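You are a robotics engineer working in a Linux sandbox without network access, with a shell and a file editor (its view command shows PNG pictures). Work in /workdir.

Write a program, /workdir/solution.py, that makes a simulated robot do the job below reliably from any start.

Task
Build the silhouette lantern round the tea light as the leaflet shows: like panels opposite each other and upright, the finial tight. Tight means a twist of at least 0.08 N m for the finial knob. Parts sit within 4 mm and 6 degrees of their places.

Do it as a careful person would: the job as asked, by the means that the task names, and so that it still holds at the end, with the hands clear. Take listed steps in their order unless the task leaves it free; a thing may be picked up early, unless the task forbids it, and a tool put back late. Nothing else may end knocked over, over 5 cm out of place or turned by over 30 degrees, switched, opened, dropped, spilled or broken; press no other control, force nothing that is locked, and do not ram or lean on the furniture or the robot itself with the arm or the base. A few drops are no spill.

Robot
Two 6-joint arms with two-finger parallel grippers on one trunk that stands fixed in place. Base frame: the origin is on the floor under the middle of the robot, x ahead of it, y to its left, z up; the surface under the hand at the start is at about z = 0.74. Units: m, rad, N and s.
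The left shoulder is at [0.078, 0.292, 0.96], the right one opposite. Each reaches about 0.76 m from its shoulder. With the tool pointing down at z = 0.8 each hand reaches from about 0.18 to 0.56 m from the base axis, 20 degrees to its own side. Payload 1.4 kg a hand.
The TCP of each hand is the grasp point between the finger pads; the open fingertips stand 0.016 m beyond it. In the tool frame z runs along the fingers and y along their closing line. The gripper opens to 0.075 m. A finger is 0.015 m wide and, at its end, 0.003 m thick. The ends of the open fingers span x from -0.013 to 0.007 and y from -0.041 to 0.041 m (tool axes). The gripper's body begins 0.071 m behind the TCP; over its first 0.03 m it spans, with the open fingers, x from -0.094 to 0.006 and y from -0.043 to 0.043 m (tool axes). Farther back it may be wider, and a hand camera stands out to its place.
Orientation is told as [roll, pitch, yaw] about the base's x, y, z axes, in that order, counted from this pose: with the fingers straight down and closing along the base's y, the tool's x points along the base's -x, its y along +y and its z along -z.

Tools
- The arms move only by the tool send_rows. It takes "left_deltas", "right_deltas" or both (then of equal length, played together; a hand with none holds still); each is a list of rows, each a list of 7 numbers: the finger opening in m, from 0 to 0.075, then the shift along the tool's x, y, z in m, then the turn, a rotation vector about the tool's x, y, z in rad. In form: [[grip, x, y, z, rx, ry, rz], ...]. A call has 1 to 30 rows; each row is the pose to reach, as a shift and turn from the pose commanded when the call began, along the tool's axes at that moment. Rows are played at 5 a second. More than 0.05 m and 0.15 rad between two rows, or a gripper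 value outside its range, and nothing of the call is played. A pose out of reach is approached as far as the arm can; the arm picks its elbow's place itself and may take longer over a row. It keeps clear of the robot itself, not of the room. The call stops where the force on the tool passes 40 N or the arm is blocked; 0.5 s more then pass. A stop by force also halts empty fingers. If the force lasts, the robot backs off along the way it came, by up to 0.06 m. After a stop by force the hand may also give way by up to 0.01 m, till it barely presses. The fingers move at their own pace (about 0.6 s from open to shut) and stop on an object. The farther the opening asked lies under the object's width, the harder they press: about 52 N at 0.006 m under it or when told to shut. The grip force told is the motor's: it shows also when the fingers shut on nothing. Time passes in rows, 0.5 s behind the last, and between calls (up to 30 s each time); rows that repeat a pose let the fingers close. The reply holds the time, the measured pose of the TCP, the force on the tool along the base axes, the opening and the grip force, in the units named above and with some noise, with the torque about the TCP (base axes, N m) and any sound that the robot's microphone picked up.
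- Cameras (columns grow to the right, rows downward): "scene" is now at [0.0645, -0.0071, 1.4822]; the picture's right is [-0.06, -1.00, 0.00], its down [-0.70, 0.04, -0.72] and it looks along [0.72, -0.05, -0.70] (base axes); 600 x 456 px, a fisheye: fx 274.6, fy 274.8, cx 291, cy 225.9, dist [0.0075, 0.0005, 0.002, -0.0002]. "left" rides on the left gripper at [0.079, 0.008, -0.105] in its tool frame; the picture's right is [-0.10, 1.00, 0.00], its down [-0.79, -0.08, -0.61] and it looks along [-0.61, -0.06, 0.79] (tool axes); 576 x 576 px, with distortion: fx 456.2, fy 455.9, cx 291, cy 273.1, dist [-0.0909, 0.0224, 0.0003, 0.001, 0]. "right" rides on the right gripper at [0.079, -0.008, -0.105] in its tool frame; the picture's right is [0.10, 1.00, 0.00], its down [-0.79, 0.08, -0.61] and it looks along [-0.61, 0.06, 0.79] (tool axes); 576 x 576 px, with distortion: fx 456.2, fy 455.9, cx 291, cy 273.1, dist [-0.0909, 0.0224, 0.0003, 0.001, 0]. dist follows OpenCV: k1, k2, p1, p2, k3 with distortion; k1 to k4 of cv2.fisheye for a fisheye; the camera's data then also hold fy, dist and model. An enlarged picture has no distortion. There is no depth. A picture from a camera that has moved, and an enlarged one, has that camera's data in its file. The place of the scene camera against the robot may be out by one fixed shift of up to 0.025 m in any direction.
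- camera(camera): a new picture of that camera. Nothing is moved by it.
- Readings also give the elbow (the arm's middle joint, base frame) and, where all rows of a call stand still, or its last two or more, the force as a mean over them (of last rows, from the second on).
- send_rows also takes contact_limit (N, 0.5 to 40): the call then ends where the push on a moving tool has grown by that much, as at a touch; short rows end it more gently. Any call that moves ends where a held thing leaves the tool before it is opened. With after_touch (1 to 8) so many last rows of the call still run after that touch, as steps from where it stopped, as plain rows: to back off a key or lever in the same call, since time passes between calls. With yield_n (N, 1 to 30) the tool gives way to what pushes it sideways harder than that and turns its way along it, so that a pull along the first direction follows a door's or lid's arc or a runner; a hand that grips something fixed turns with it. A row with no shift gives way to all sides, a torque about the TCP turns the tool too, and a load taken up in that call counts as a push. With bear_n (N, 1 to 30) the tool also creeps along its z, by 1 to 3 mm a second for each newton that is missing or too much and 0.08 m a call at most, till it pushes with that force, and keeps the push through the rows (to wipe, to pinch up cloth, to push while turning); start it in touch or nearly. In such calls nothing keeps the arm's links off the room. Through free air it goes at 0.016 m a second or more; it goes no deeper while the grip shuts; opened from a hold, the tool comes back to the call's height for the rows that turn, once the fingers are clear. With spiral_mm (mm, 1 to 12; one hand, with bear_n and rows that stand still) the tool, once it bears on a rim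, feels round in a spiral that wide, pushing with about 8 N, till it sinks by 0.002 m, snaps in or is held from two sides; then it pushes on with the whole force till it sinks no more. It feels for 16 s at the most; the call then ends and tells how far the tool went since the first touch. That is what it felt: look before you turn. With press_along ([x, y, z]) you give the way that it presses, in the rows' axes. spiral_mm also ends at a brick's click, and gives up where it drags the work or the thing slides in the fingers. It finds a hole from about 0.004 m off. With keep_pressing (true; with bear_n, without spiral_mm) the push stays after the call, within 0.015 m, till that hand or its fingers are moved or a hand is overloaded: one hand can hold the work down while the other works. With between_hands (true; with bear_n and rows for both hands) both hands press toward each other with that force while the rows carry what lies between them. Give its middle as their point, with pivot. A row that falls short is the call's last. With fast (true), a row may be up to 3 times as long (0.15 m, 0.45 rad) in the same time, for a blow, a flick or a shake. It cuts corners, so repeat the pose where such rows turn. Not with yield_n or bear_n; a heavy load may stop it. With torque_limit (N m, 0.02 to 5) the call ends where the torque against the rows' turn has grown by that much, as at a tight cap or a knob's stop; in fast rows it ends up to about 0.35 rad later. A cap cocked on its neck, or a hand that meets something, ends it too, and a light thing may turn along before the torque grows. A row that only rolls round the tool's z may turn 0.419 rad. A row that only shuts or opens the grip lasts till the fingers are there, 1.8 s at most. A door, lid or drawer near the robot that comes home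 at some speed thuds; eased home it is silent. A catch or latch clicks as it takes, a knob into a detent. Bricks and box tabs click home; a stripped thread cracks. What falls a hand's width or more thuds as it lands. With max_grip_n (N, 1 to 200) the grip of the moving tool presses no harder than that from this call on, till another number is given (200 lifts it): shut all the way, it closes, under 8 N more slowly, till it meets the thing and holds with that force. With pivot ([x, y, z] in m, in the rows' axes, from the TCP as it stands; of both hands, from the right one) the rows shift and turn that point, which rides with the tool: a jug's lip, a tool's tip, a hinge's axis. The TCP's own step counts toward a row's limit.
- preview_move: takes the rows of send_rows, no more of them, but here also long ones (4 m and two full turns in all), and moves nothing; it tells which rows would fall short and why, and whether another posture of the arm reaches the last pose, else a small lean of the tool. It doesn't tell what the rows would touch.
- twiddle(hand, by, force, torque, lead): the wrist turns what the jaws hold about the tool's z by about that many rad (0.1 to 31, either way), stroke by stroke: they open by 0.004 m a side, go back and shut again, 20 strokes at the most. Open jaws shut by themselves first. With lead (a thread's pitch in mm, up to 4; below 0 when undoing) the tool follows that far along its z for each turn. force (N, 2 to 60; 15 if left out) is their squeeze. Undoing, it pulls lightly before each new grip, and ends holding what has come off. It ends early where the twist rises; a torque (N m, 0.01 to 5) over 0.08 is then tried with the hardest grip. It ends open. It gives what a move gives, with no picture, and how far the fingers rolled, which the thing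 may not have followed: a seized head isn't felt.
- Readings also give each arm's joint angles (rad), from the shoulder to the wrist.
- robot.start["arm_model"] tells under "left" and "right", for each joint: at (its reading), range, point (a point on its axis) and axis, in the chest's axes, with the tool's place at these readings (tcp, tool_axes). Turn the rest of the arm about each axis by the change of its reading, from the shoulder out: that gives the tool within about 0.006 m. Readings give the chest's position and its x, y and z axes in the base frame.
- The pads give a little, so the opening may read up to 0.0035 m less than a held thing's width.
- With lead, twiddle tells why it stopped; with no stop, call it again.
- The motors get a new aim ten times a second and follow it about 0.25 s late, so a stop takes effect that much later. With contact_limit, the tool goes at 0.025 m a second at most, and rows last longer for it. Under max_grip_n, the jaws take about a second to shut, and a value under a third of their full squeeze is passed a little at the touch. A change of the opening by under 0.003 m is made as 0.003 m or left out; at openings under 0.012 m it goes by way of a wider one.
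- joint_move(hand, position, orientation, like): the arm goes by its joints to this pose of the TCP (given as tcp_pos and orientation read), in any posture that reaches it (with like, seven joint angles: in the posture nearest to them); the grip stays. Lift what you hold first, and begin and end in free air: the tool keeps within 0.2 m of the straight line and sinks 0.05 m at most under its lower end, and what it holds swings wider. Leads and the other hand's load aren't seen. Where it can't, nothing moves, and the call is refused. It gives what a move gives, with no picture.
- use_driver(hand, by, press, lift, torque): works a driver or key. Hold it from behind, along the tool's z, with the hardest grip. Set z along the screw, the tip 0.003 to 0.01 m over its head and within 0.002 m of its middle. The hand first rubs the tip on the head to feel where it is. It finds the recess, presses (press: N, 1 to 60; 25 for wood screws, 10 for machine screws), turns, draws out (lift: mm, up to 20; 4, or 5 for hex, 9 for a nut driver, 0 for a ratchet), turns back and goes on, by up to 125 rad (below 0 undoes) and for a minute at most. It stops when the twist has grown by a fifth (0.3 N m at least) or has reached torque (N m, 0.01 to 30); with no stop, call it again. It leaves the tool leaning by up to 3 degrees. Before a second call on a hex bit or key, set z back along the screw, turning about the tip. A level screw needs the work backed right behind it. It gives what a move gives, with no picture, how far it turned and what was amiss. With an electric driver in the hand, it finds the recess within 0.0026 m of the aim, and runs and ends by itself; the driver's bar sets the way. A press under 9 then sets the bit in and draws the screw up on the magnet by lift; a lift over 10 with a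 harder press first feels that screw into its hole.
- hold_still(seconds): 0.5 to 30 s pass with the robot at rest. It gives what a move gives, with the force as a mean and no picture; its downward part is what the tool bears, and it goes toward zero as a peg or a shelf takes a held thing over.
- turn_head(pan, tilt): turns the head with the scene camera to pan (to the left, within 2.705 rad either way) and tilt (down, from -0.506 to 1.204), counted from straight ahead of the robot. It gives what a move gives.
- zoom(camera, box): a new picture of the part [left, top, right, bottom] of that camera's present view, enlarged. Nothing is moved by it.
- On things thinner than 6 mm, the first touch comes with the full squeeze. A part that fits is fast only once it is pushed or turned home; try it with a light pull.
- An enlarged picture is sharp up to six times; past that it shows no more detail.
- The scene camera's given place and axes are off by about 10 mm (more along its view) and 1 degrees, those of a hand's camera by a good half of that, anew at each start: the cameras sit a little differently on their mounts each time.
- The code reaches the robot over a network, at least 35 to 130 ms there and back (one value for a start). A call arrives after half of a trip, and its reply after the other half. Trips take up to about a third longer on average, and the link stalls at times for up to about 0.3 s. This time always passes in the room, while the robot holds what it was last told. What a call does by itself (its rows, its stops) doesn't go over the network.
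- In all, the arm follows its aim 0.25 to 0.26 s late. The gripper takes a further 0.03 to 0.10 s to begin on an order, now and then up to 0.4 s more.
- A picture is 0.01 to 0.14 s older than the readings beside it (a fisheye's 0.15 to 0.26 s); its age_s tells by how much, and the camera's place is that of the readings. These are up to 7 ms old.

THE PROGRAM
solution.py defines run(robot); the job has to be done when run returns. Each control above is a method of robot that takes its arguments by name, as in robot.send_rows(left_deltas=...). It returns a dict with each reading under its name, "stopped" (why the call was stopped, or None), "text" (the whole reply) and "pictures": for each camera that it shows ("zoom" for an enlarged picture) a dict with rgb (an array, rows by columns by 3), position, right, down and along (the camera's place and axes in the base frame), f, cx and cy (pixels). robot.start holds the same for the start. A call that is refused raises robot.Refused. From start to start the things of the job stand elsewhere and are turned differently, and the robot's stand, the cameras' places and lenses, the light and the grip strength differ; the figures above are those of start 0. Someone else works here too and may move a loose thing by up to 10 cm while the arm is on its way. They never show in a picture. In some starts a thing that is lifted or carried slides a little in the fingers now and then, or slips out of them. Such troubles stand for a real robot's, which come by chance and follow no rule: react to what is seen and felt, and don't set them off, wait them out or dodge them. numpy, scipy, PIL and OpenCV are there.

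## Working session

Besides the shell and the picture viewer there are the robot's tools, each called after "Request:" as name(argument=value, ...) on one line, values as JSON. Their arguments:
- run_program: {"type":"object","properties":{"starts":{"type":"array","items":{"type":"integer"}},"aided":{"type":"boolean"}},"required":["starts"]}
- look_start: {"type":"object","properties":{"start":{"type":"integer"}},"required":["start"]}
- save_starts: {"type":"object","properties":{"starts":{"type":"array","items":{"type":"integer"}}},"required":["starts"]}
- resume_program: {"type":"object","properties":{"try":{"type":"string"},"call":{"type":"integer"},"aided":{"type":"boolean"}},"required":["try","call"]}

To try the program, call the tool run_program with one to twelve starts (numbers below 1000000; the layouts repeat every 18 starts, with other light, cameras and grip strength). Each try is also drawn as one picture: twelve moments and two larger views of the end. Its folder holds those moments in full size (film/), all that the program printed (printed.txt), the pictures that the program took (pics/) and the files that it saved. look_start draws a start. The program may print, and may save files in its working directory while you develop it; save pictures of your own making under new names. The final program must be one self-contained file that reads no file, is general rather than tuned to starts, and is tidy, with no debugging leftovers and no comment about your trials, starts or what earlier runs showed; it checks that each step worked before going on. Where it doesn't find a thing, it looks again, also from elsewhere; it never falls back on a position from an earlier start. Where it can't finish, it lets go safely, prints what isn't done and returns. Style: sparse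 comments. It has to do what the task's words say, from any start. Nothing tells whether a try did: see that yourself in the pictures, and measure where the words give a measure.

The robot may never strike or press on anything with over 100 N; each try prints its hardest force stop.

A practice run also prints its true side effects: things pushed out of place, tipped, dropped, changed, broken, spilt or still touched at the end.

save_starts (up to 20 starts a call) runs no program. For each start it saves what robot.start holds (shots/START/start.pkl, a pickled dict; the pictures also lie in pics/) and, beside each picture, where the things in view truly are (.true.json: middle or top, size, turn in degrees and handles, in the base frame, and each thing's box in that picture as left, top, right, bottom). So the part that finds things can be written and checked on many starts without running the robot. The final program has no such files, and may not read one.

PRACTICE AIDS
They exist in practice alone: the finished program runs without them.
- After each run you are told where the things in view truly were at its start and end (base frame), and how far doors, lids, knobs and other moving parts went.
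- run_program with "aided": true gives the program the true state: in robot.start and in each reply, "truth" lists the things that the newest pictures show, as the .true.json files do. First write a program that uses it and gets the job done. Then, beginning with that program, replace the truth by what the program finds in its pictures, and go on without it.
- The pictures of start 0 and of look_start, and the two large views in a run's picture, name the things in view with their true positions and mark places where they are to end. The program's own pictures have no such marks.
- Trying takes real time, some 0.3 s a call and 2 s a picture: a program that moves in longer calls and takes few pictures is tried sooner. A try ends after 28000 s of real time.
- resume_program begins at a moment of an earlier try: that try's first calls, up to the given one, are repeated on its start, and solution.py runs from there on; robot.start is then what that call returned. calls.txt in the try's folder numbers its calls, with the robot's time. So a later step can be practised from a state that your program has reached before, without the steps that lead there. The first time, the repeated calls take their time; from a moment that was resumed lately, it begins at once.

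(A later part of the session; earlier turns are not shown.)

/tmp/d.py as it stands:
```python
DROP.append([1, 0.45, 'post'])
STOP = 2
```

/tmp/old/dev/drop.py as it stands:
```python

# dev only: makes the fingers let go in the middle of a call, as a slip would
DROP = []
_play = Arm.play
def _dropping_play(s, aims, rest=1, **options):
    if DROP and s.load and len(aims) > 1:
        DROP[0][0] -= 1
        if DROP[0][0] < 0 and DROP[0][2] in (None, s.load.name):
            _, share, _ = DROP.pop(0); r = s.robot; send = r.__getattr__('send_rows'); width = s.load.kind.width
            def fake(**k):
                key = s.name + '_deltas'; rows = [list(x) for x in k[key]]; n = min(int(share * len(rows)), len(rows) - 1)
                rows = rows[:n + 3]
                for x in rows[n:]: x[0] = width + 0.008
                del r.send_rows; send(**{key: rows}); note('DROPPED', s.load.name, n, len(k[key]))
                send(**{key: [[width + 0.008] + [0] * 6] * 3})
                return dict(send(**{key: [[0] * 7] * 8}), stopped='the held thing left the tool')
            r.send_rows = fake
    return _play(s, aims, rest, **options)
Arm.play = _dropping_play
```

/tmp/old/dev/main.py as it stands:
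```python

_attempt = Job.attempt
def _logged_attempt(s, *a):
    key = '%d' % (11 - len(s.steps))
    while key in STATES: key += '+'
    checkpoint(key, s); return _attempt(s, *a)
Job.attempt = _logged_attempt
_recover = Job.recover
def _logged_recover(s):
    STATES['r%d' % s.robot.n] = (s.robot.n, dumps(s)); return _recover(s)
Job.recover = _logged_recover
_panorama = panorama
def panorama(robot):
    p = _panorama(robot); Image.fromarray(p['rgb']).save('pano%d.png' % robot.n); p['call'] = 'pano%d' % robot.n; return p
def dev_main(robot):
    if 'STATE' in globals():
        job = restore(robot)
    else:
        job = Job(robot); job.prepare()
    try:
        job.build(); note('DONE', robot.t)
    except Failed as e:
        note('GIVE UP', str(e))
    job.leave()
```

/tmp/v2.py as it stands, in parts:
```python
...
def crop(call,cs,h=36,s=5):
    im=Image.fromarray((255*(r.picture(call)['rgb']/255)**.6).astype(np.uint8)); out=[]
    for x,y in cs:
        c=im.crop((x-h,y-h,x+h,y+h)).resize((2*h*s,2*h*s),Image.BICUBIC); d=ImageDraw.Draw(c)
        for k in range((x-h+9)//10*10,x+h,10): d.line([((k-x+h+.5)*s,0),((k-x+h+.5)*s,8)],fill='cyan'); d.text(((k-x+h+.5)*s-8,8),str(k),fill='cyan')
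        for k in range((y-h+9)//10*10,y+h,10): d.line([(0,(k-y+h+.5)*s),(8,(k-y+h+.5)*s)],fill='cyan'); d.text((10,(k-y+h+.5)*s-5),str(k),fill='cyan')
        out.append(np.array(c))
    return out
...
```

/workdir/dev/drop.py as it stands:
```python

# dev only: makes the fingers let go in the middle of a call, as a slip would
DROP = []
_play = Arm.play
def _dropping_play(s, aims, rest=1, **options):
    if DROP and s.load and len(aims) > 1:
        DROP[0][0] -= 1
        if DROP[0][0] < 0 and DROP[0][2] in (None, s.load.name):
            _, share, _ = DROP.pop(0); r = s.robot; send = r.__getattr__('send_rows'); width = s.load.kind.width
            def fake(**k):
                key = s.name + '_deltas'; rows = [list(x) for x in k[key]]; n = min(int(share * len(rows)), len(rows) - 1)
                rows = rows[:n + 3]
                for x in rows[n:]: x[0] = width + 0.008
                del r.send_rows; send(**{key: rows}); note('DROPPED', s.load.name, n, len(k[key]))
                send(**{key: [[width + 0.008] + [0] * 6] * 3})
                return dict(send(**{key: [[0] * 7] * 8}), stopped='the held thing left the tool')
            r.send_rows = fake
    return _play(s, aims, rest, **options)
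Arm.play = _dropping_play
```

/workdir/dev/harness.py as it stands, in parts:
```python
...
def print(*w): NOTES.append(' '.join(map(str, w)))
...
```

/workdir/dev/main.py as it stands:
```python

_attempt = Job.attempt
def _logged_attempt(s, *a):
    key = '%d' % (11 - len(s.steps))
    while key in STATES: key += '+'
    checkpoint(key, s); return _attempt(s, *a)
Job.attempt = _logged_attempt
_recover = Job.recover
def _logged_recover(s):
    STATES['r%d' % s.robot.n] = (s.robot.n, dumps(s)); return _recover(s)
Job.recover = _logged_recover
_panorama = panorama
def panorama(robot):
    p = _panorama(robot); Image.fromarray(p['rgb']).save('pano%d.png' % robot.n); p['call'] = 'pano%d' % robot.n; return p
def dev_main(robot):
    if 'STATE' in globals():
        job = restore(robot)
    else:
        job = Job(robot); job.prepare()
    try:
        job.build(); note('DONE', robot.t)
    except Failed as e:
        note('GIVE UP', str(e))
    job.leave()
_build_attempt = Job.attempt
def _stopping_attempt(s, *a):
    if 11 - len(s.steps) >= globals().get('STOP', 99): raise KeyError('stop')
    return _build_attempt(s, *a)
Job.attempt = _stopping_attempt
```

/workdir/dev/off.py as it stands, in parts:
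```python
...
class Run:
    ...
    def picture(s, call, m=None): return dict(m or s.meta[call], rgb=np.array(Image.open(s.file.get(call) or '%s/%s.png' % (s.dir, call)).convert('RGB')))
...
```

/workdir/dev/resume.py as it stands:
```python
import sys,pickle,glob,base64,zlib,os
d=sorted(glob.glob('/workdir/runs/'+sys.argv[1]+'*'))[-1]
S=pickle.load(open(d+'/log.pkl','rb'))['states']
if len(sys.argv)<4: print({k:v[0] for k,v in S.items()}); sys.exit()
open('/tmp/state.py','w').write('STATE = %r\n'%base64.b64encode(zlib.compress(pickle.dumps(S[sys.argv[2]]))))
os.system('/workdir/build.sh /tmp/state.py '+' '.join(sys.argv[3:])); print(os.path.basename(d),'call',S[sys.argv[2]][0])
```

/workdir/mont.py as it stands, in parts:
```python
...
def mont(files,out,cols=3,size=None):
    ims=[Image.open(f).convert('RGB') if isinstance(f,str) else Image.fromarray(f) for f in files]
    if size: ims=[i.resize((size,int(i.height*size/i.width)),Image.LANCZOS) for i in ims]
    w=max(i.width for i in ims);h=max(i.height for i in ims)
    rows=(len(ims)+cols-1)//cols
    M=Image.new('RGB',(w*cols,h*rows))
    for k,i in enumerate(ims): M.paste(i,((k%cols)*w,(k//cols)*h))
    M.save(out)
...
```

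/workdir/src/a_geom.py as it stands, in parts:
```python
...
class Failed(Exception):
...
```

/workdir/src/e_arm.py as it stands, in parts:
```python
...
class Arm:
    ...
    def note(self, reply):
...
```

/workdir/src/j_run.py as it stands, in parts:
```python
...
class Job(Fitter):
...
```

```bash
cd /workdir && cut -c1-200 runs/030_start85/notes.txt | head -60
```

```text
## checkpoint 1 call 87 t 0
  90 f1 spot post 0.87 [-6.2  5.1 -0.9 14.4  0.2 -0.1]
  94 f1 take left 30.0 [ 0.6  0.3  0.6 -0.3  0.6  3.3] 0.0115
   [call 97 send_rows] None | heard: thud
  97 f1 DROPPED post 9 21
  99 f1 TROUBLE the post has slipped out of the fingers
 116 f1 base moved 0.86 [-0.05 -0.01  0.    0.   -0.    0.34]
 116 f1 found roof None 0.72 [-104.8 -190.9  -26.    -0.     0.  1569.7]
 116 f1 found post None 0.75 [ 54.7 133.1 -26.1  -0.7  -1.1   6.3]
 116 f1 found post None 0.73 [ 54.3 178.5 -26.1   1.5   0.   32.5]
 116 f1 found post None 0.7 [ 54.1 223.5 -26.1   0.9  -0.4  18.1]
 116 f1 found panel fir 0.81 [  87.1 -150.5  -26.2  -53.2  -53.2 1569.5]
 116 f1 found panel butterfly 0.8 [  -3.7 -150.6  -26.2  -54.5  -54.4 1570.1]
 116 f1 found panel butterfly 0.77 [  87.4 -251.   -26.2  -53.3  -53.2 1569.7]
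 116 f1 found panel fir 0.76 [  -3.3 -251.1  -26.2  -55.8  -55.8 1568.6]
 116 f1 found finial None 0.62 [  8.  317.9 -26.1   0.    0.   -2.7]
## checkpoint 1+ call 116 t 237.4
 126 f1 tumbled post 0.56 [486.8  50.7 752. ] 0.0575
 135 f3 examined post [np.float64(0.7), np.float64(0.92)] [ 20.2 101.9 -19.8] -0.0062
 135 f3 ends [(np.float32(0.13227393), None), (np.float32(0.03248238), None)]
 139 f4 spot post 0.62 [  5.    1.5  -1.2  -8.3  -2.  -17.3]
 146 f4 take left 0.0 [ 1.5 -1.   2.3  2.9  6.6  3.6] 0.0115
 148 f5 spot post 0.92 [ 0.3  1.   7.7  6.5 -3.4 -0.6]
 148 f5 meeting inf None
 148 f5 set down 1.82 [291.7  48.4 760.1] [ 0.83  0.56 -0.05]
 153 f5 TROUBLE the post is to be taken anew
 165 f5 base moved 0.85 [-0.09 -0.02 -0.01  0.    0.    0.37]
 165 f5 found roof None 0.74 [-104.9 -190.9  -26.    -0.     0.  1569.6]
 165 f5 found post None 0.75 [ 54.6 133.1 -26.1  -0.4  -0.9   6.3]
 165 f5 found post None 0.72 [ 54.3 178.5 -26.1   1.2  -0.2  32.8]
 165 f5 found post None 0.71 [ 54.1 223.4 -26.1   0.6  -0.7  16.7]
 165 f5 found panel fir 0.81 [  87.1 -150.5  -26.2  -54.5  -54.4 1569.6]
 165 f5 found panel butterfly 0.79 [  -3.7 -150.6  -26.2  -55.5  -55.5 1570.2]
 165 f5 found panel butterfly 0.76 [  87.6 -251.2  -27.2  -49.3  -49.5 1568.4]
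 165 f5 found panel fir 0.76 [  -3.3 -251.1  -26.2  -57.4  -57.5 1568.3]
 165 f5 found finial None 0.6 [  8.1 317.9 -26.1   0.    0.   -2.7]
## checkpoint 1++ call 165 t 387.6
 175 f5 tumbled post 0.6 [345.7  89.6 752.7] -0.0583
 184 f7 examined post [np.float64(0.65), np.float64(0.92)] [-151.8   74.   -16.3] 0.0016
 184 f7 ends [(np.float32(0.14829731), None), (np.float32(0.014696713), None)]
 189 f8 spot post 0.92 [ 0.7 -0.7 -6.5 13.  -7.4 12.3]
 195 f8 take left 0.0 [-1.3  0.6 -0.3 -1.3 -4.4  0.9] 0.0118
 197 f9 spot post 0.96 [ 0.   1.9 -0.6 15.3  1.8 -0.2]
 197 f9 meeting 2.92 [[-0.49 -0.75 -0.43]
 [ 0.36 -0.07  0.94]]
 199 f10 spot post 0.95 [ 0.   0.9 -0.4 15.5 -1.4 -1.2]
 202 f11 meet 0.85 [ 1.1  1.1  0.3  0.7 -1.6  1.4]
 203 f12 meet 0.86 [ 0.5  0.3 -0.3  1.2  1.5  2.3]
 207 f12 take right 0.0 [ 1.4  1.3  0.7 -6.1  0.3  1.2] 0.0115
 214 f13 watch 98 0.19 0.96
 220 f19 line up [ 0.5 -1.6 -0.6] [-2.5 -1.6 -3.2] 0.89
 226 f22 corner [-1.  -0.9 -5.4] [ 176.1 -175.1   -1. ] 0.88
 230 f25 down [  0.    0.1 -19.7] [0.6 0.7 2.3] 0.87
 235 f28 confirm post 0.91 [ 0.  -0.1  0.4  0.1 -2.5 -0. ]
Traceback (most recent call last):
  File "solution.py", line 2449, in run
    dev_main(rec)
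    ~~~~~~~~^^^^^
  File "solution.py", line 2535, in dev_main
    job.build(); note('DONE', robot.t)
```

View /workdir/runs/030_start85/film.png

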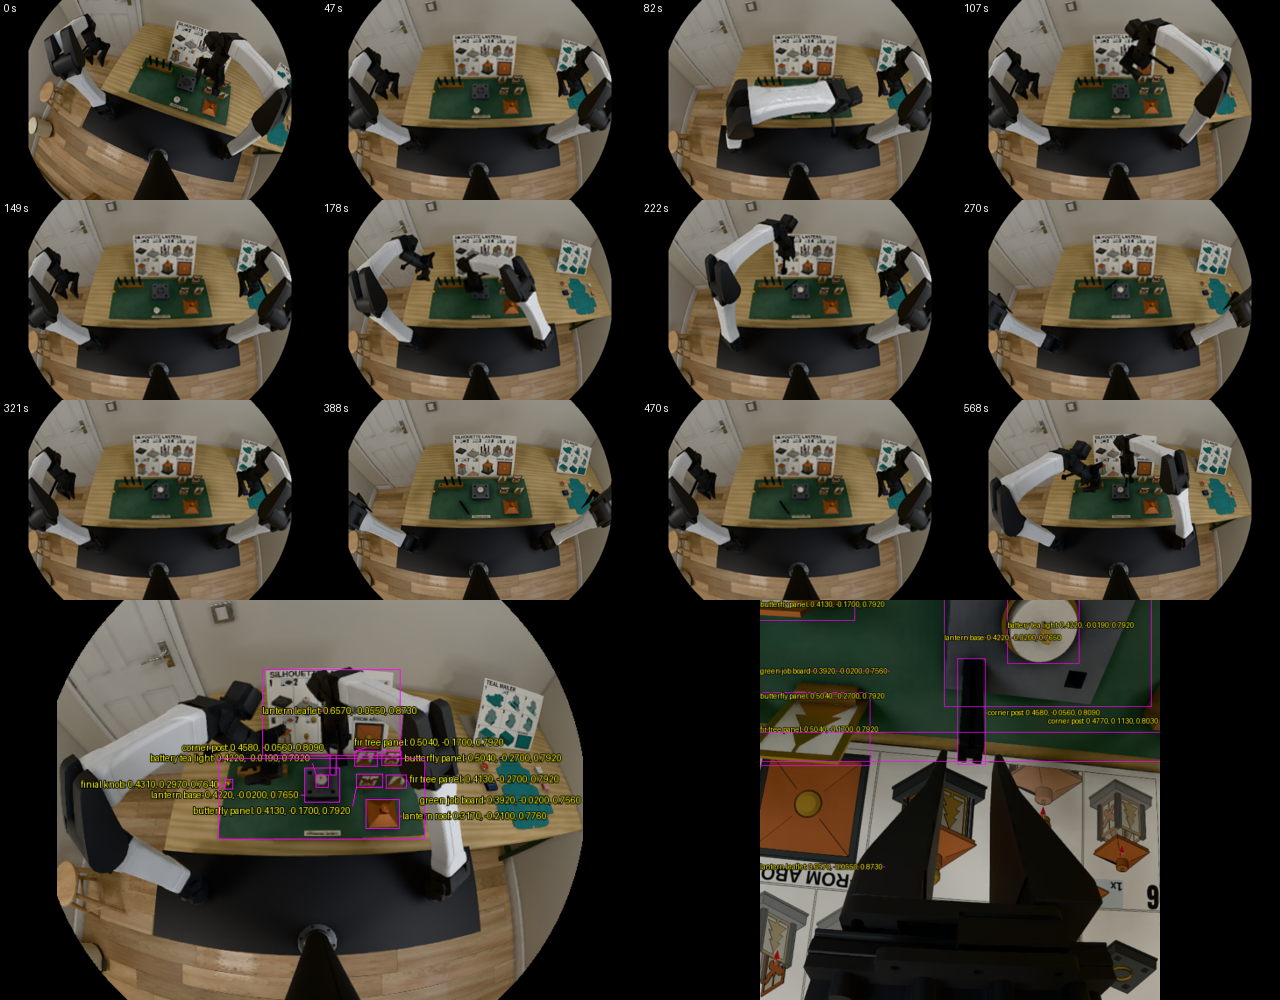

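```bash
cd /workdir; printf "DROP.append([1, 0.45, 'panel'])\nSTOP = 6\n" > /tmp/d.py; sed -i 's/raise KeyError(.stop.)/raise Failed("stop") if False else Stop()/' dev/main.py; python3 - <<'EOF'
s=open('/workdir/dev/main.py').read()
s=s.replace('raise Failed("stop") if False else Stop()','raise Stop()').replace("_build_attempt = Job.attempt","class Stop(Exception): pass\n_build_attempt = Job.attempt")
s=s.replace("    except Failed as e:\n        note('GIVE UP', str(e))","    except Stop:\n        note('STOP')\n    except Failed as e:\n        note('GIVE UP', str(e))")
open('/workdir/dev/main.py','w').write(s)
EOF
cat > dev/n.sh <<'EOF'
#!/bin/bash
# notes of a run without the routine lines
grep -v " found \| base moved 0...* \[ *-\?0\." /workdir/runs/$1*/notes.txt | sed 's/np.float..//g; s/  */ /g' | cut -c1-${2:-170}
EOF
chmod +x dev/n.sh; python3 dev/resume.py 029_start85 5 dev/drop.py /tmp/d.py dev/main.py
```

```text
2546 solution.py
029_start85 call 253
```

Request:
resume_program(try="029_start85", call=253)

```text
start 85: the program ran to its end; ended at 1488 s after 705 calls; force stops 0; side effects: none; picture: runs/031_start85/film.png
truly, at the start (base frame, m): battery tea light middle [0.293, 0.006, 0.766], turned -14.0 degrees; corner post middle [0.477, 0.248, 0.803], turned -90.0 degrees; corner post middle [0.477, 0.203, 0.803], turned -90.0 degrees; corner post middle [0.477, 0.158, 0.803], turned -90.0 degrees; corner post middle [0.477, 0.113, 0.803], turned -90.0 degrees; fir tree panel middle [0.505, -0.17, 0.792], turned -90.0 degrees; butterfly panel middle [0.505, -0.27, 0.792], turned -90.0 degrees; fir tree panel middle [0.415, -0.27, 0.792], turned -90.0 degrees; butterfly panel middle [0.415, -0.17, 0.792], turned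 -90.0 degrees; lantern roof middle [0.317, -0.21, 0.776], turned -90.0 degrees; finial knob middle [0.431, 0.297, 0.764], turned -156.0 degrees; lantern base middle [0.422, -0.02, 0.765], turned -90.0 degrees; green job board middle [0.392, -0.02, 0.756], turned -90.0 degrees; lantern leaflet middle [0.657, -0.055, 0.873], turned -91.0 degrees
truly, at the end (base frame, m): battery tea light middle [0.422, -0.019, 0.792], turned 46.0 degrees; corner post middle [0.458, -0.056, 0.809], turned -90.0 degrees; corner post middle [0.44, -0.059, 0.781], turned -96.0 degrees; corner post middle [0.386, -0.056, 0.809], turned -180.0 degrees; corner post middle [0.386, 0.016, 0.809], turned 0.0 degrees; fir tree panel middle [0.317, 0.083, 0.75], turned 124.0 degrees; butterfly panel middle [0.503, -0.27, 0.792], turned -90.0 degrees; fir tree panel middle [0.413, -0.27, 0.792], turned -90.0 degrees; butterfly panel middle [0.413, -0.17, 0.792], turned -90.0 degrees; lantern roof middle [0.317, -0.21, 0.776], turned -90.0 degrees; finial knob middle [0.431, 0.297, 0.764], turned -156.0 degrees; pendant box middle [0.422, -0.71, 0.749], turned -86.0 degrees; wax tin middle [0.512, -0.71, 0.748], turned -90.0 degrees
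 951 f561 set down 6.52 [267.2  87.7 777.5] [0.74 0.47 0.48]
```

```bash
cd /workdir && dev/n.sh 031 | grep -v "line up\|watch\|slid?" | head -120
```

```text
## checkpoint 5 call 253 t 0
 256 f1 spot panel 0.96 [ 1. 1.6 -0.1 -66.7 -0.6 0.9]
 260 f1 take right 20.0 [ 1.5 0.3 1.6 -2. 1. 7.2] 0.0013
 263 f1 DROPPED panel 4 11
 265 f1 TROUBLE the panel has slipped out of the fingers
## checkpoint 5+ call 281 t 464.4
 291 f1 tumbled panel 0.8 [ 535.7 -111.7 748.7] 0.0306
 298 f3 examined panel [(0.13), (0.88)] [ 50.9 -87.5 -18.6] -0.1
 298 f3 ends [((453.30709845137625), 'fir'), ((182.81299571459016), 'fir')]
 301 f4 spot panel 0.95 [-0.1 0.4 -1.5 -0.6 -4.5 -1.6]
 309 f4 take right 0.0 [ 0.5 -2. 0.9 3.1 3.4 -4.9] 0.0643
 311 f5 spot panel 0.94 [-0.6 -0.8 -0.7 -5.3 11.7 -5.5]
 311 f5 meeting 5.29 [[ 0.48 0.66 -0.58]
 [ 0.33 -0.15 0.99]]
 314 f6 spot panel 0.94 [-0.1 -0.3 0.1 -2.6 1.1 0.3]
 317 f7 meet 0.89 [ 0.2 5.3 2.3 3.6 -0.7 -0.5]
 319 f8 meet 0.84 [ 0.6 -6.1 -0.2 6.7 8.3 2.3]
 323 f8 take left -30.0 [-0.5 1.8 -0.5 -1.7 0.7 -3.6] 0.0013
 346 f29 hook [-37.5 -1.7 77.9] tops [-24.5 3.8] [41.3 1.7] [0.8 0.14 0.91]
 364 f49 hook [-37. -1. 78.6] tops [-23.8 3.5] [40.6 1.3] [0.81 0.16 0.94]
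 375 f61 hook [-37.6 0. 78.3] tops [-24. 2.5] [41.3 -0. ] [0.82 0.15 0.94]
 386 f73 hook [-38.1 -1.4 77.9] tops [-22.2 3.5] [41.9 1.4] [0.83 0.15 0.93]
 400 f89 hook [-38. -2.2 77.4] tops [-23.4 4.4] [42. 2.4] [0.8 0.08 0.93]
 411 f101 hook [-38. -2.3 77.1] tops [-24.4 4.2] [42. 2.3] [0.74 0.11 0.93]
 412 f101 TROUBLE the panel doesn't go into its grooves
## checkpoint 5++ call 426 t 697.0
 442 f114 hook [-38. -0.1 77.7] tops [-23.7 2.7] [41.9 -0.2] [0.83 0.13 0.92]
 453 f126 hook [-39.2 -2. 75.6] tops [-22.6 4. ] [43.5 1.7] [0.79 0.12 0.92]
 464 f138 hook [-37.9 -1.5 78.6] tops [-22.6 3.6] [41.5 1.5] [0.8 0.15 0.95]
 476 f150 hook [-38.5 -3.2 77.9] tops [-23.4 4.3] [42.4 3.3] [0.83 0.08 0.94]
 490 f166 hook [-38.1 -1.2 80.9] tops [-23.4 3.4] [41.3 1.4] [0.8 0.09 0.95]
 501 f178 hook [-38.8 0.5 77.3] tops [-24.4 2.2] [42.5 -0.3] [0.84 0.11 0.87]
 502 f178 TROUBLE the panel doesn't go into its grooves
## checkpoint 5+++ call 516 t 824.7
 533 f195 hook [-38.2 0. 78.1] tops [-23.9 2.8] [42. -0.2] [0.78 0.15 0.92]
 544 f206 hook [-38.6 -1.6 75.2] tops [-23.1 3.9] [43. 1.6] [0.75 0.1 0.92]
 556 f218 hook [-37. 1.1 77.1] tops [-32.5 -2.2] [41. -1.1] [0.77 0.19 0.92]
 571 f234 hook [-38.6 -1.4 78.5] tops [-22.5 3.6] [42.3 1.5] [0.76 0.16 0.94]
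 582 f246 hook [-37. 0.1 79.1] tops [-28.8 -4.1] [40.7 0.1] [0.77 0.16 0.93]
 593 f258 hook [-37.1 -0.2 78.4] tops [-23.8 2.8] [40.7 0.1] [0.77 0.17 0.94]
 594 f258 TROUBLE the panel doesn't go into its grooves
## checkpoint 5++++ call 608 t 955.5
 628 f274 hook [-37.4 -0.7 75.8] tops [-32.3 -1. ] [41.8 0.3] [0.76 0.24 0.93]
 641 f286 hook [-35.4 0.2 78.2] tops [-34.2 -2.2] [39.4 -0.3] [0.79 0.24 0.92]
 655 f298 hook [-38.5 -1.3 78.7] tops [-28.7 -0.7] [42.3 1. ] [0.75 0.2 0.92]
 667 f310 hook [-38.2 2.4 79.2] tops [-27.9 -5.9] [41.9 -2.6] [0.79 0.26 0.91]
 678 f322 hook [-36.3 2.2 80.1] tops [-35.8 -5.7] [39.8 -2.4] [0.8 0.24 0.93]
 689 f334 hook [-37.8 -1.5 77.5] tops [-31.4 -1. ] [41.9 0.9] [0.77 0.18 0.93]
 690 f334 TROUBLE the panel doesn't go into its grooves
## checkpoint 5+++++ call 704 t 1093.0
 722 f351 hook [-35.3 0.7 78.7] tops [-35.3 -1.9] [38.9 -0.6] [0.8 0.18 0.95]
 733 f363 hook [-39.2 -4.2 78.8] tops [-29.6 0.5] [42.8 4.1] [0.73 0.12 0.93]
 744 f375 hook [-41.1 -6.5 79.6] tops [-28.9 5.7] [44.4 6.5] [0.71 0.11 0.91]
 755 f387 hook [-38.8 -2.1 77.9] tops [-31.6 -0.5] [42.5 1.6] [0.77 0.16 0.91]
 766 f399 hook [-37.3 1.9 79.5] tops [-32.6 -3.2] [40.7 -2. ] [0.77 0.15 0.94]
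 777 f411 hook [-39.5 -5.3 76.6] tops [-30.5 1.9] [43.5 5.2] [0.74 0.14 0.93]
 778 f411 TROUBLE the panel doesn't go into its grooves
## checkpoint 5++++++ call 792 t 1224.9
 809 f428 hook [-39.6 -2.9 79.1] tops [-28.5 4.6] [43.1 2.3] [0.74 0.14 0.93]
 820 f440 hook [-39.7 -4.4 79.5] tops [-30.4 4.7] [43.2 3.6] [0.74 0.1 0.9 ]
 831 f452 hook [-40.6 -1.6 79.2] tops [-29.5 -0.6] [44.1 1. ] [0.74 0.19 0.93]
 842 f464 hook [-38.1 2.2 80.3] tops [-31.4 -3.8] [41.2 -2.3] [0.76 0.13 0.93]
 853 f476 hook [-39. -3.6 79.1] tops [-27.5 0.9] [42.6 3.4] [0.72 0.12 0.87]
 864 f488 hook [-37.5 -2.1 80. ] tops [-32.1 0.1] [40.8 1.9] [0.73 0.16 0.92]
 865 f488 TROUBLE the panel doesn't go into its grooves
## checkpoint 5+++++++ call 879 t 1353.3
 893 f501 hook [-37.6 -1.2 77.4] tops [-32. -0.8] [41.4 0.7] [0.8 0.19 0.85]
 905 f513 hook [-37.5 1.9 81.3] tops [-25.4 -6.4] [40.6 -1.6] [0.85 0.12 0.93]
 916 f525 hook [-37.4 -0.1 78.7] tops [-32.7 -1.5] [41. -0.1] [0.79 0.16 0.92]
 927 f537 hook [-37.4 -1.9 80.3] tops [-32.9 -0.3] [40.7 1.4] [0.81 0.22 0.92]
 938 f549 hook [-38.3 -0.7 80.6] tops [-24.9 3.1] [41.6 0.7] [0.78 0.11 0.94]
 949 f561 hook [-38.8 -1.4 79.6] tops [-29.3 -0.4] [42.1 1.4] [0.77 0.16 0.93]
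 950 f561 TROUBLE the panel doesn't go into its grooves
 950 f561 GIVE UP the panel doesn't go into its grooves
 951 f561 set down 6.52 [267.2 87.7 777.5] [0.74 0.47 0.48]
calls 958 cpu 357 fits 561
```

View /workdir/runs/031_start85/film.png

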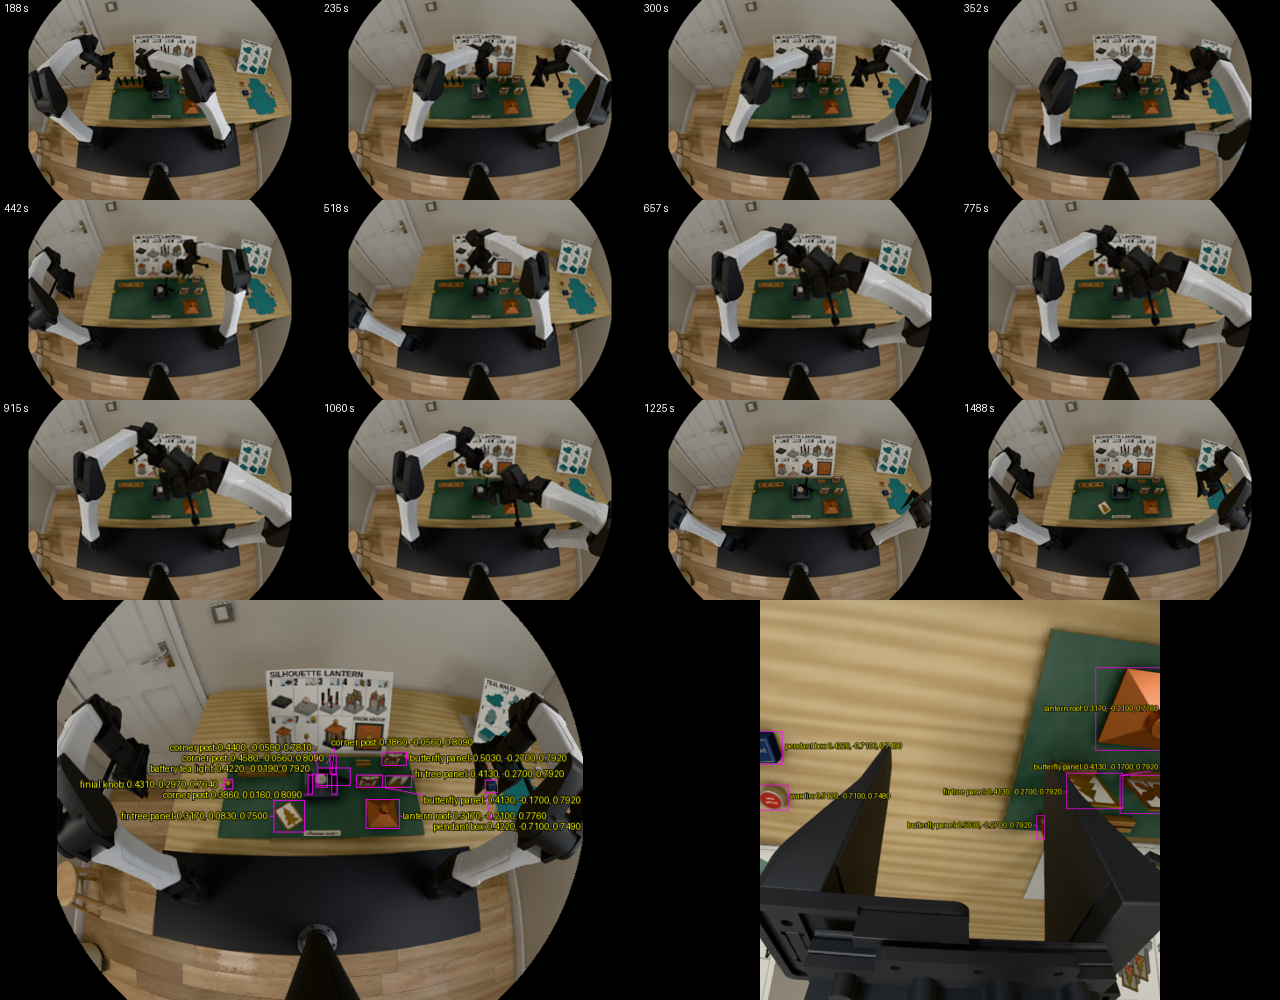

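```bash
cd /workdir && ls runs/031_start85 runs/031_start85/film; cat > /tmp/v.py <<'EOF'
from dev.off import *
r=Run('031')
ims=[]
for f in sorted(glob.glob(r.dir+'/pano*.png'))[:2]:
    im=Image.open(f); ims.append(np.array(im.crop((700,100,1400,600))))
ks=[k for k in sorted(r.file) if 253<k<350]
print(ks)
ims+= [r.picture(k)['rgb'] for k in (256,)+tuple(k for k in ks if 292<k<330)]
mont(ims[:12],'/tmp/a.png',4,450)
EOF
cat mont.py; PYTHONPATH=/workdir python3 /tmp/v.py
```

```text
runs/031_start85:
calls.txt
film
film.png
log.pkl
notes.txt
pano281.png
pano291.png
pano426.png
pano516.png
pano608.png
pano704.png
pano792.png
pano879.png
pics
printed.txt
solution.py

runs/031_start85/film:
00_188s.png
01_235s.png
02_300s.png
03_352s.png
04_442s.png
05_518s.png
06_657s.png
07_775s.png
08_915s.png
09_1060s.png
10_1225s.png
11_1488s.png
import sys
from PIL import Image
def mont(files,out,cols=3,size=None):
    ims=[Image.open(f).convert('RGB') if isinstance(f,str) else Image.fromarray(f) for f in files]
    if size: ims=[i.resize((size,int(i.height*size/i.width)),Image.LANCZOS) for i in ims]
    w=max(i.width for i in ims);h=max(i.height for i in ims)
    rows=(len(ims)+cols-1)//cols
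    M=Image.new('RGB',(w*cols,h*rows))
    for k,i in enumerate(ims): M.paste(i,((k%cols)*w,(k//cols)*h))
    M.save(out)
if __name__=='__main__':
    mont(sys.argv[4:],sys.argv[1],int(sys.argv[2]),int(sys.argv[3]) or None)
[256, 274, 275, 276, 277, 278, 279, 280, 281, 284, 285, 286, 287, 288, 289, 290, 291, 295, 298, 301, 311, 314, 317, 319, 329, 330, 331, 333, 334, 336, 337, 341, 342, 345, 346, 349]
```

View /tmp/a.png

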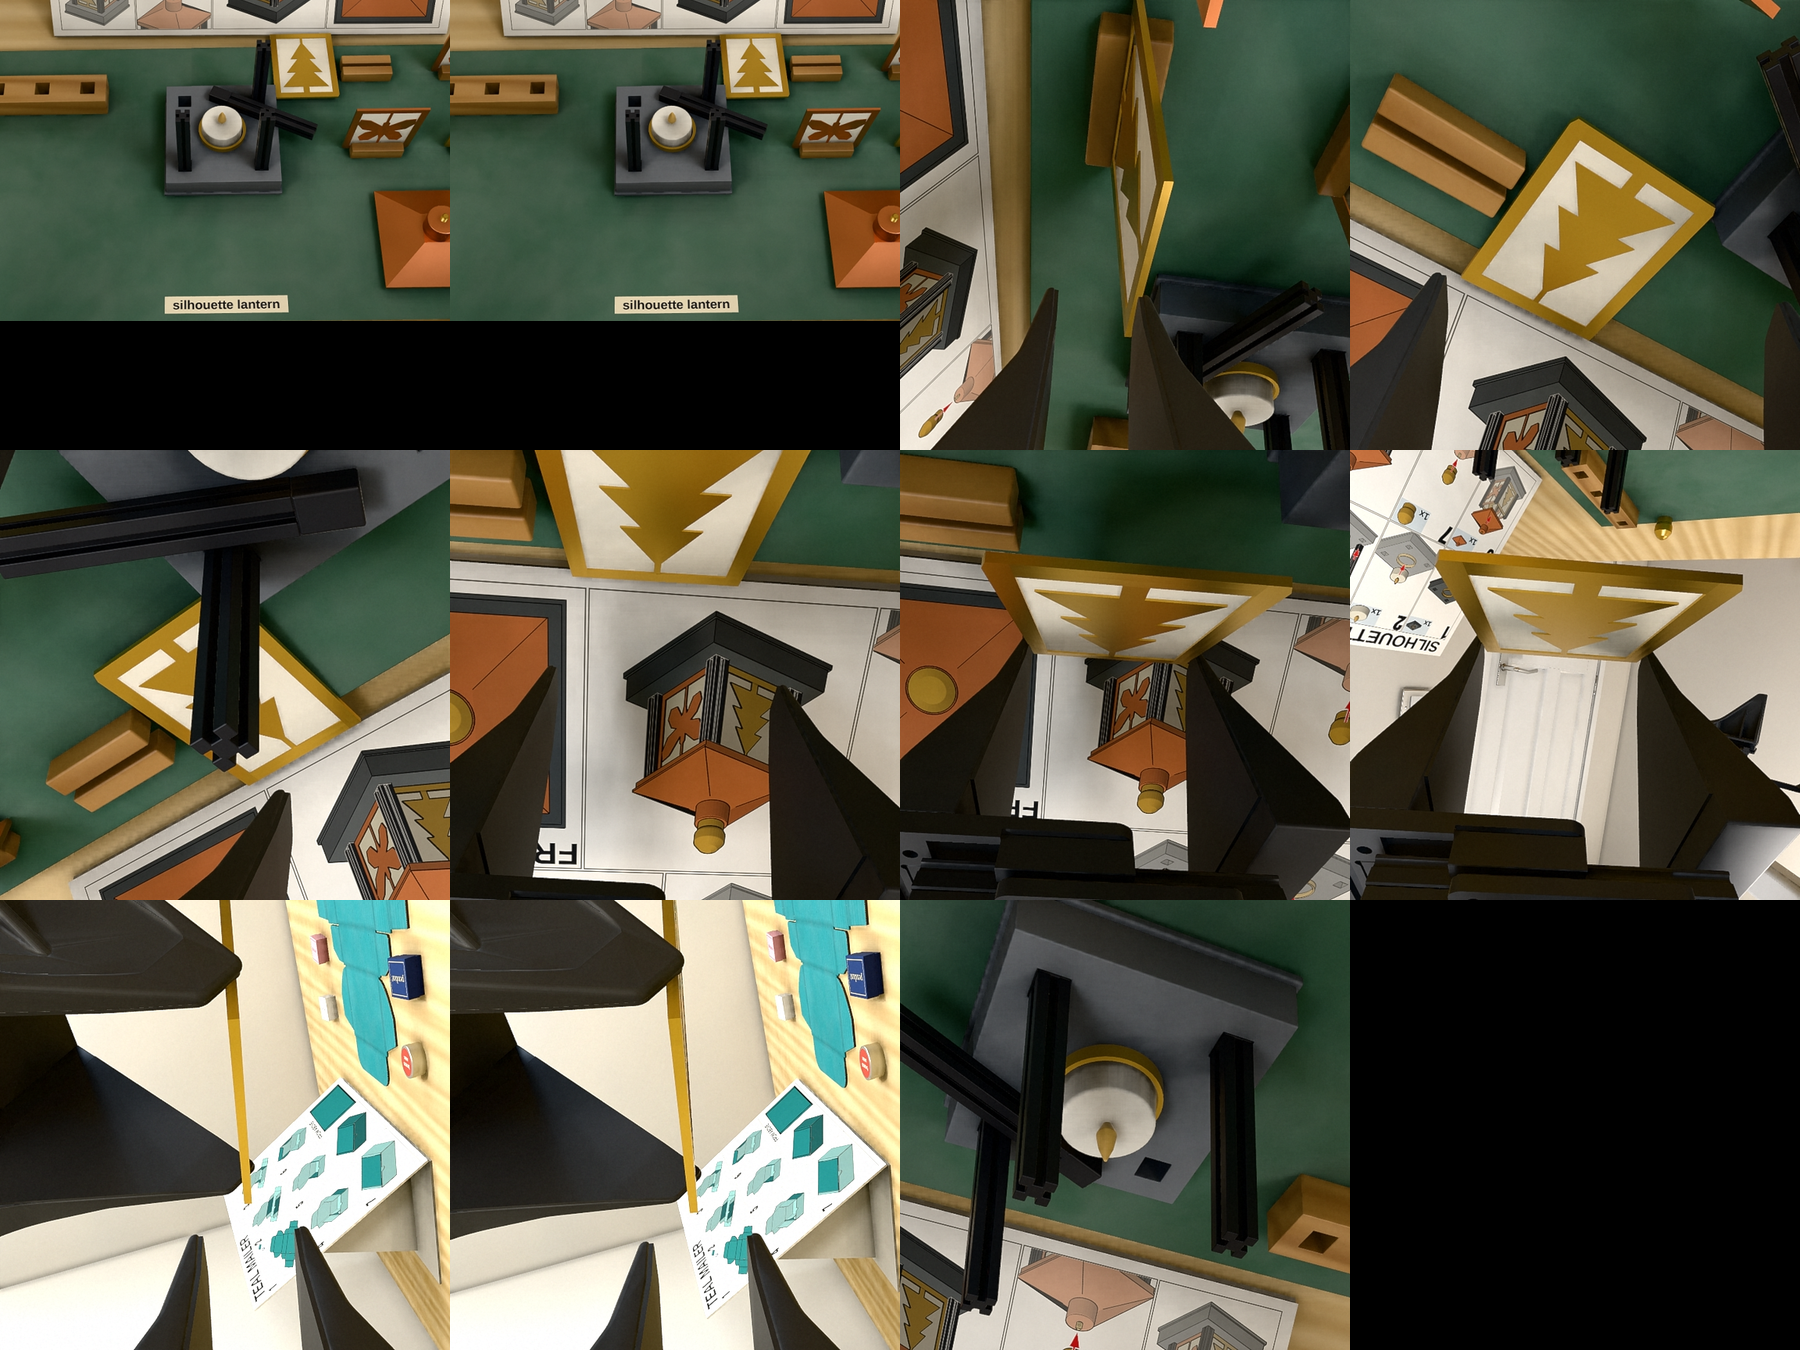

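```bash
cd /workdir; grep -h " hook \| centre " runs/02[579]*/notes.txt | sed 's/.*\] *\[//; s/\]//' | awk '{m=$2<$3?$2:$3; print m}' | sort -n | head -20 | tr '\n' ' '; grep -h "straighten" runs/029*/notes.txt | head -20;  grep -h "regrip" runs/029_start8[345]/notes.txt | awk 'NR%6==0' | cut -c1-170
```

```text
0.55 0.56 0.57 0.61 0.61 0.64 0.64 0.66 0.66 0.67 0.69 0.7 0.7 0.7 0.7 0.7 0.71 0.72 0.72 0.72  604 f349 straighten [ 0.4 -0.4 -0.   0.   0.  64.1]
 607 f355 straighten [-0.25  0.59 -0.    0.    0.    0.08]
 729 f424 straighten [-0.3  0.  -0.  -0.  -0.  66.4]
 732 f428 straighten [-1.  -0.1 -0.  -0.  -0.   2.5]
 611 f387 straighten [ 0.2  0.5 -0.   0.   0.  66. ]
 614 f393 straighten [ 0.6  0.2 -0.  -0.  -0.   4.7]
 641 f393 straighten [ 0.2  0.  -0.  -0.   0.  62.1]
 644 f399 straighten [ 1.3 -0.4 -0.   0.  -0.   1.1]
 660 f398 straighten [ 0.4  0.6 -0.   0.   0.  63. ]
 663 f404 straighten [-0.1 -0.5 -0.  -0.   0.   1.3]
1132 f680 straighten [-0.2 -0.5 -0.  -0.  -0.  63.7]
1135 f686 straighten [-0.3  -0.05 -0.   -0.    0.    0.09]
 699 f447 straighten [-0.2 -0.7 -0.  -0.  -0.  54.7]
 702 f453 straighten [-1.1 -0.1 -0.  -0.   0.  -2.4]
 619 f390 straighten [-0.1 -0.1 -0.   0.  -0.  65.3]
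 622 f396 straighten [ 0.06  0.31 -0.    0.   -0.    0.06]
 651 f392 regrip [ 0.79 -0.6   0.56] [ 0.  -0.1 -3.7] [    0.4     0.5    81.7     1.2     3.3 -1604.3] 0.78 0.76
 709 f416 regrip [-0.98  0.07 -0.79] [ 0.  -0.  -6.6] [   -0.2     0.7    81.7     0.3     1.  -1603.2] 0.79 0.75
 510 f321 regrip [-0.36 -0.39 -0.46] [ 0.1 -0.1 -2.9] [  1.   -1.4  81.2   2.3   1.  -26.6] 0.9 0.77
 558 f357 regrip [-0.42  0.47 -0.89] [ 0.  -0.1 -5.4] [  0.9  -0.9  81.3   1.5   1.5 -25. ] 0.89 0.76
 524 f315 regrip [ 0.3 -1.1 -2.3] [ 0.1 -0.  -1.7] [   0.     0.1   81.5    0.4   -1.7 1546.9] 0.84 0.79
 572 f351 regrip [-0.9 -0.1 -1.5] [ 0.  -0.  -4.4] [   0.1    0.2   81.5    2.    -0.8 1543.5] 0.86 0.78
 635 f387 regrip [0.41 0.21 0.25] [-0.  -0.  -7.1] [   0.3   -0.2   81.4    2.2   -2.  1542.7] 0.83 0.8
```

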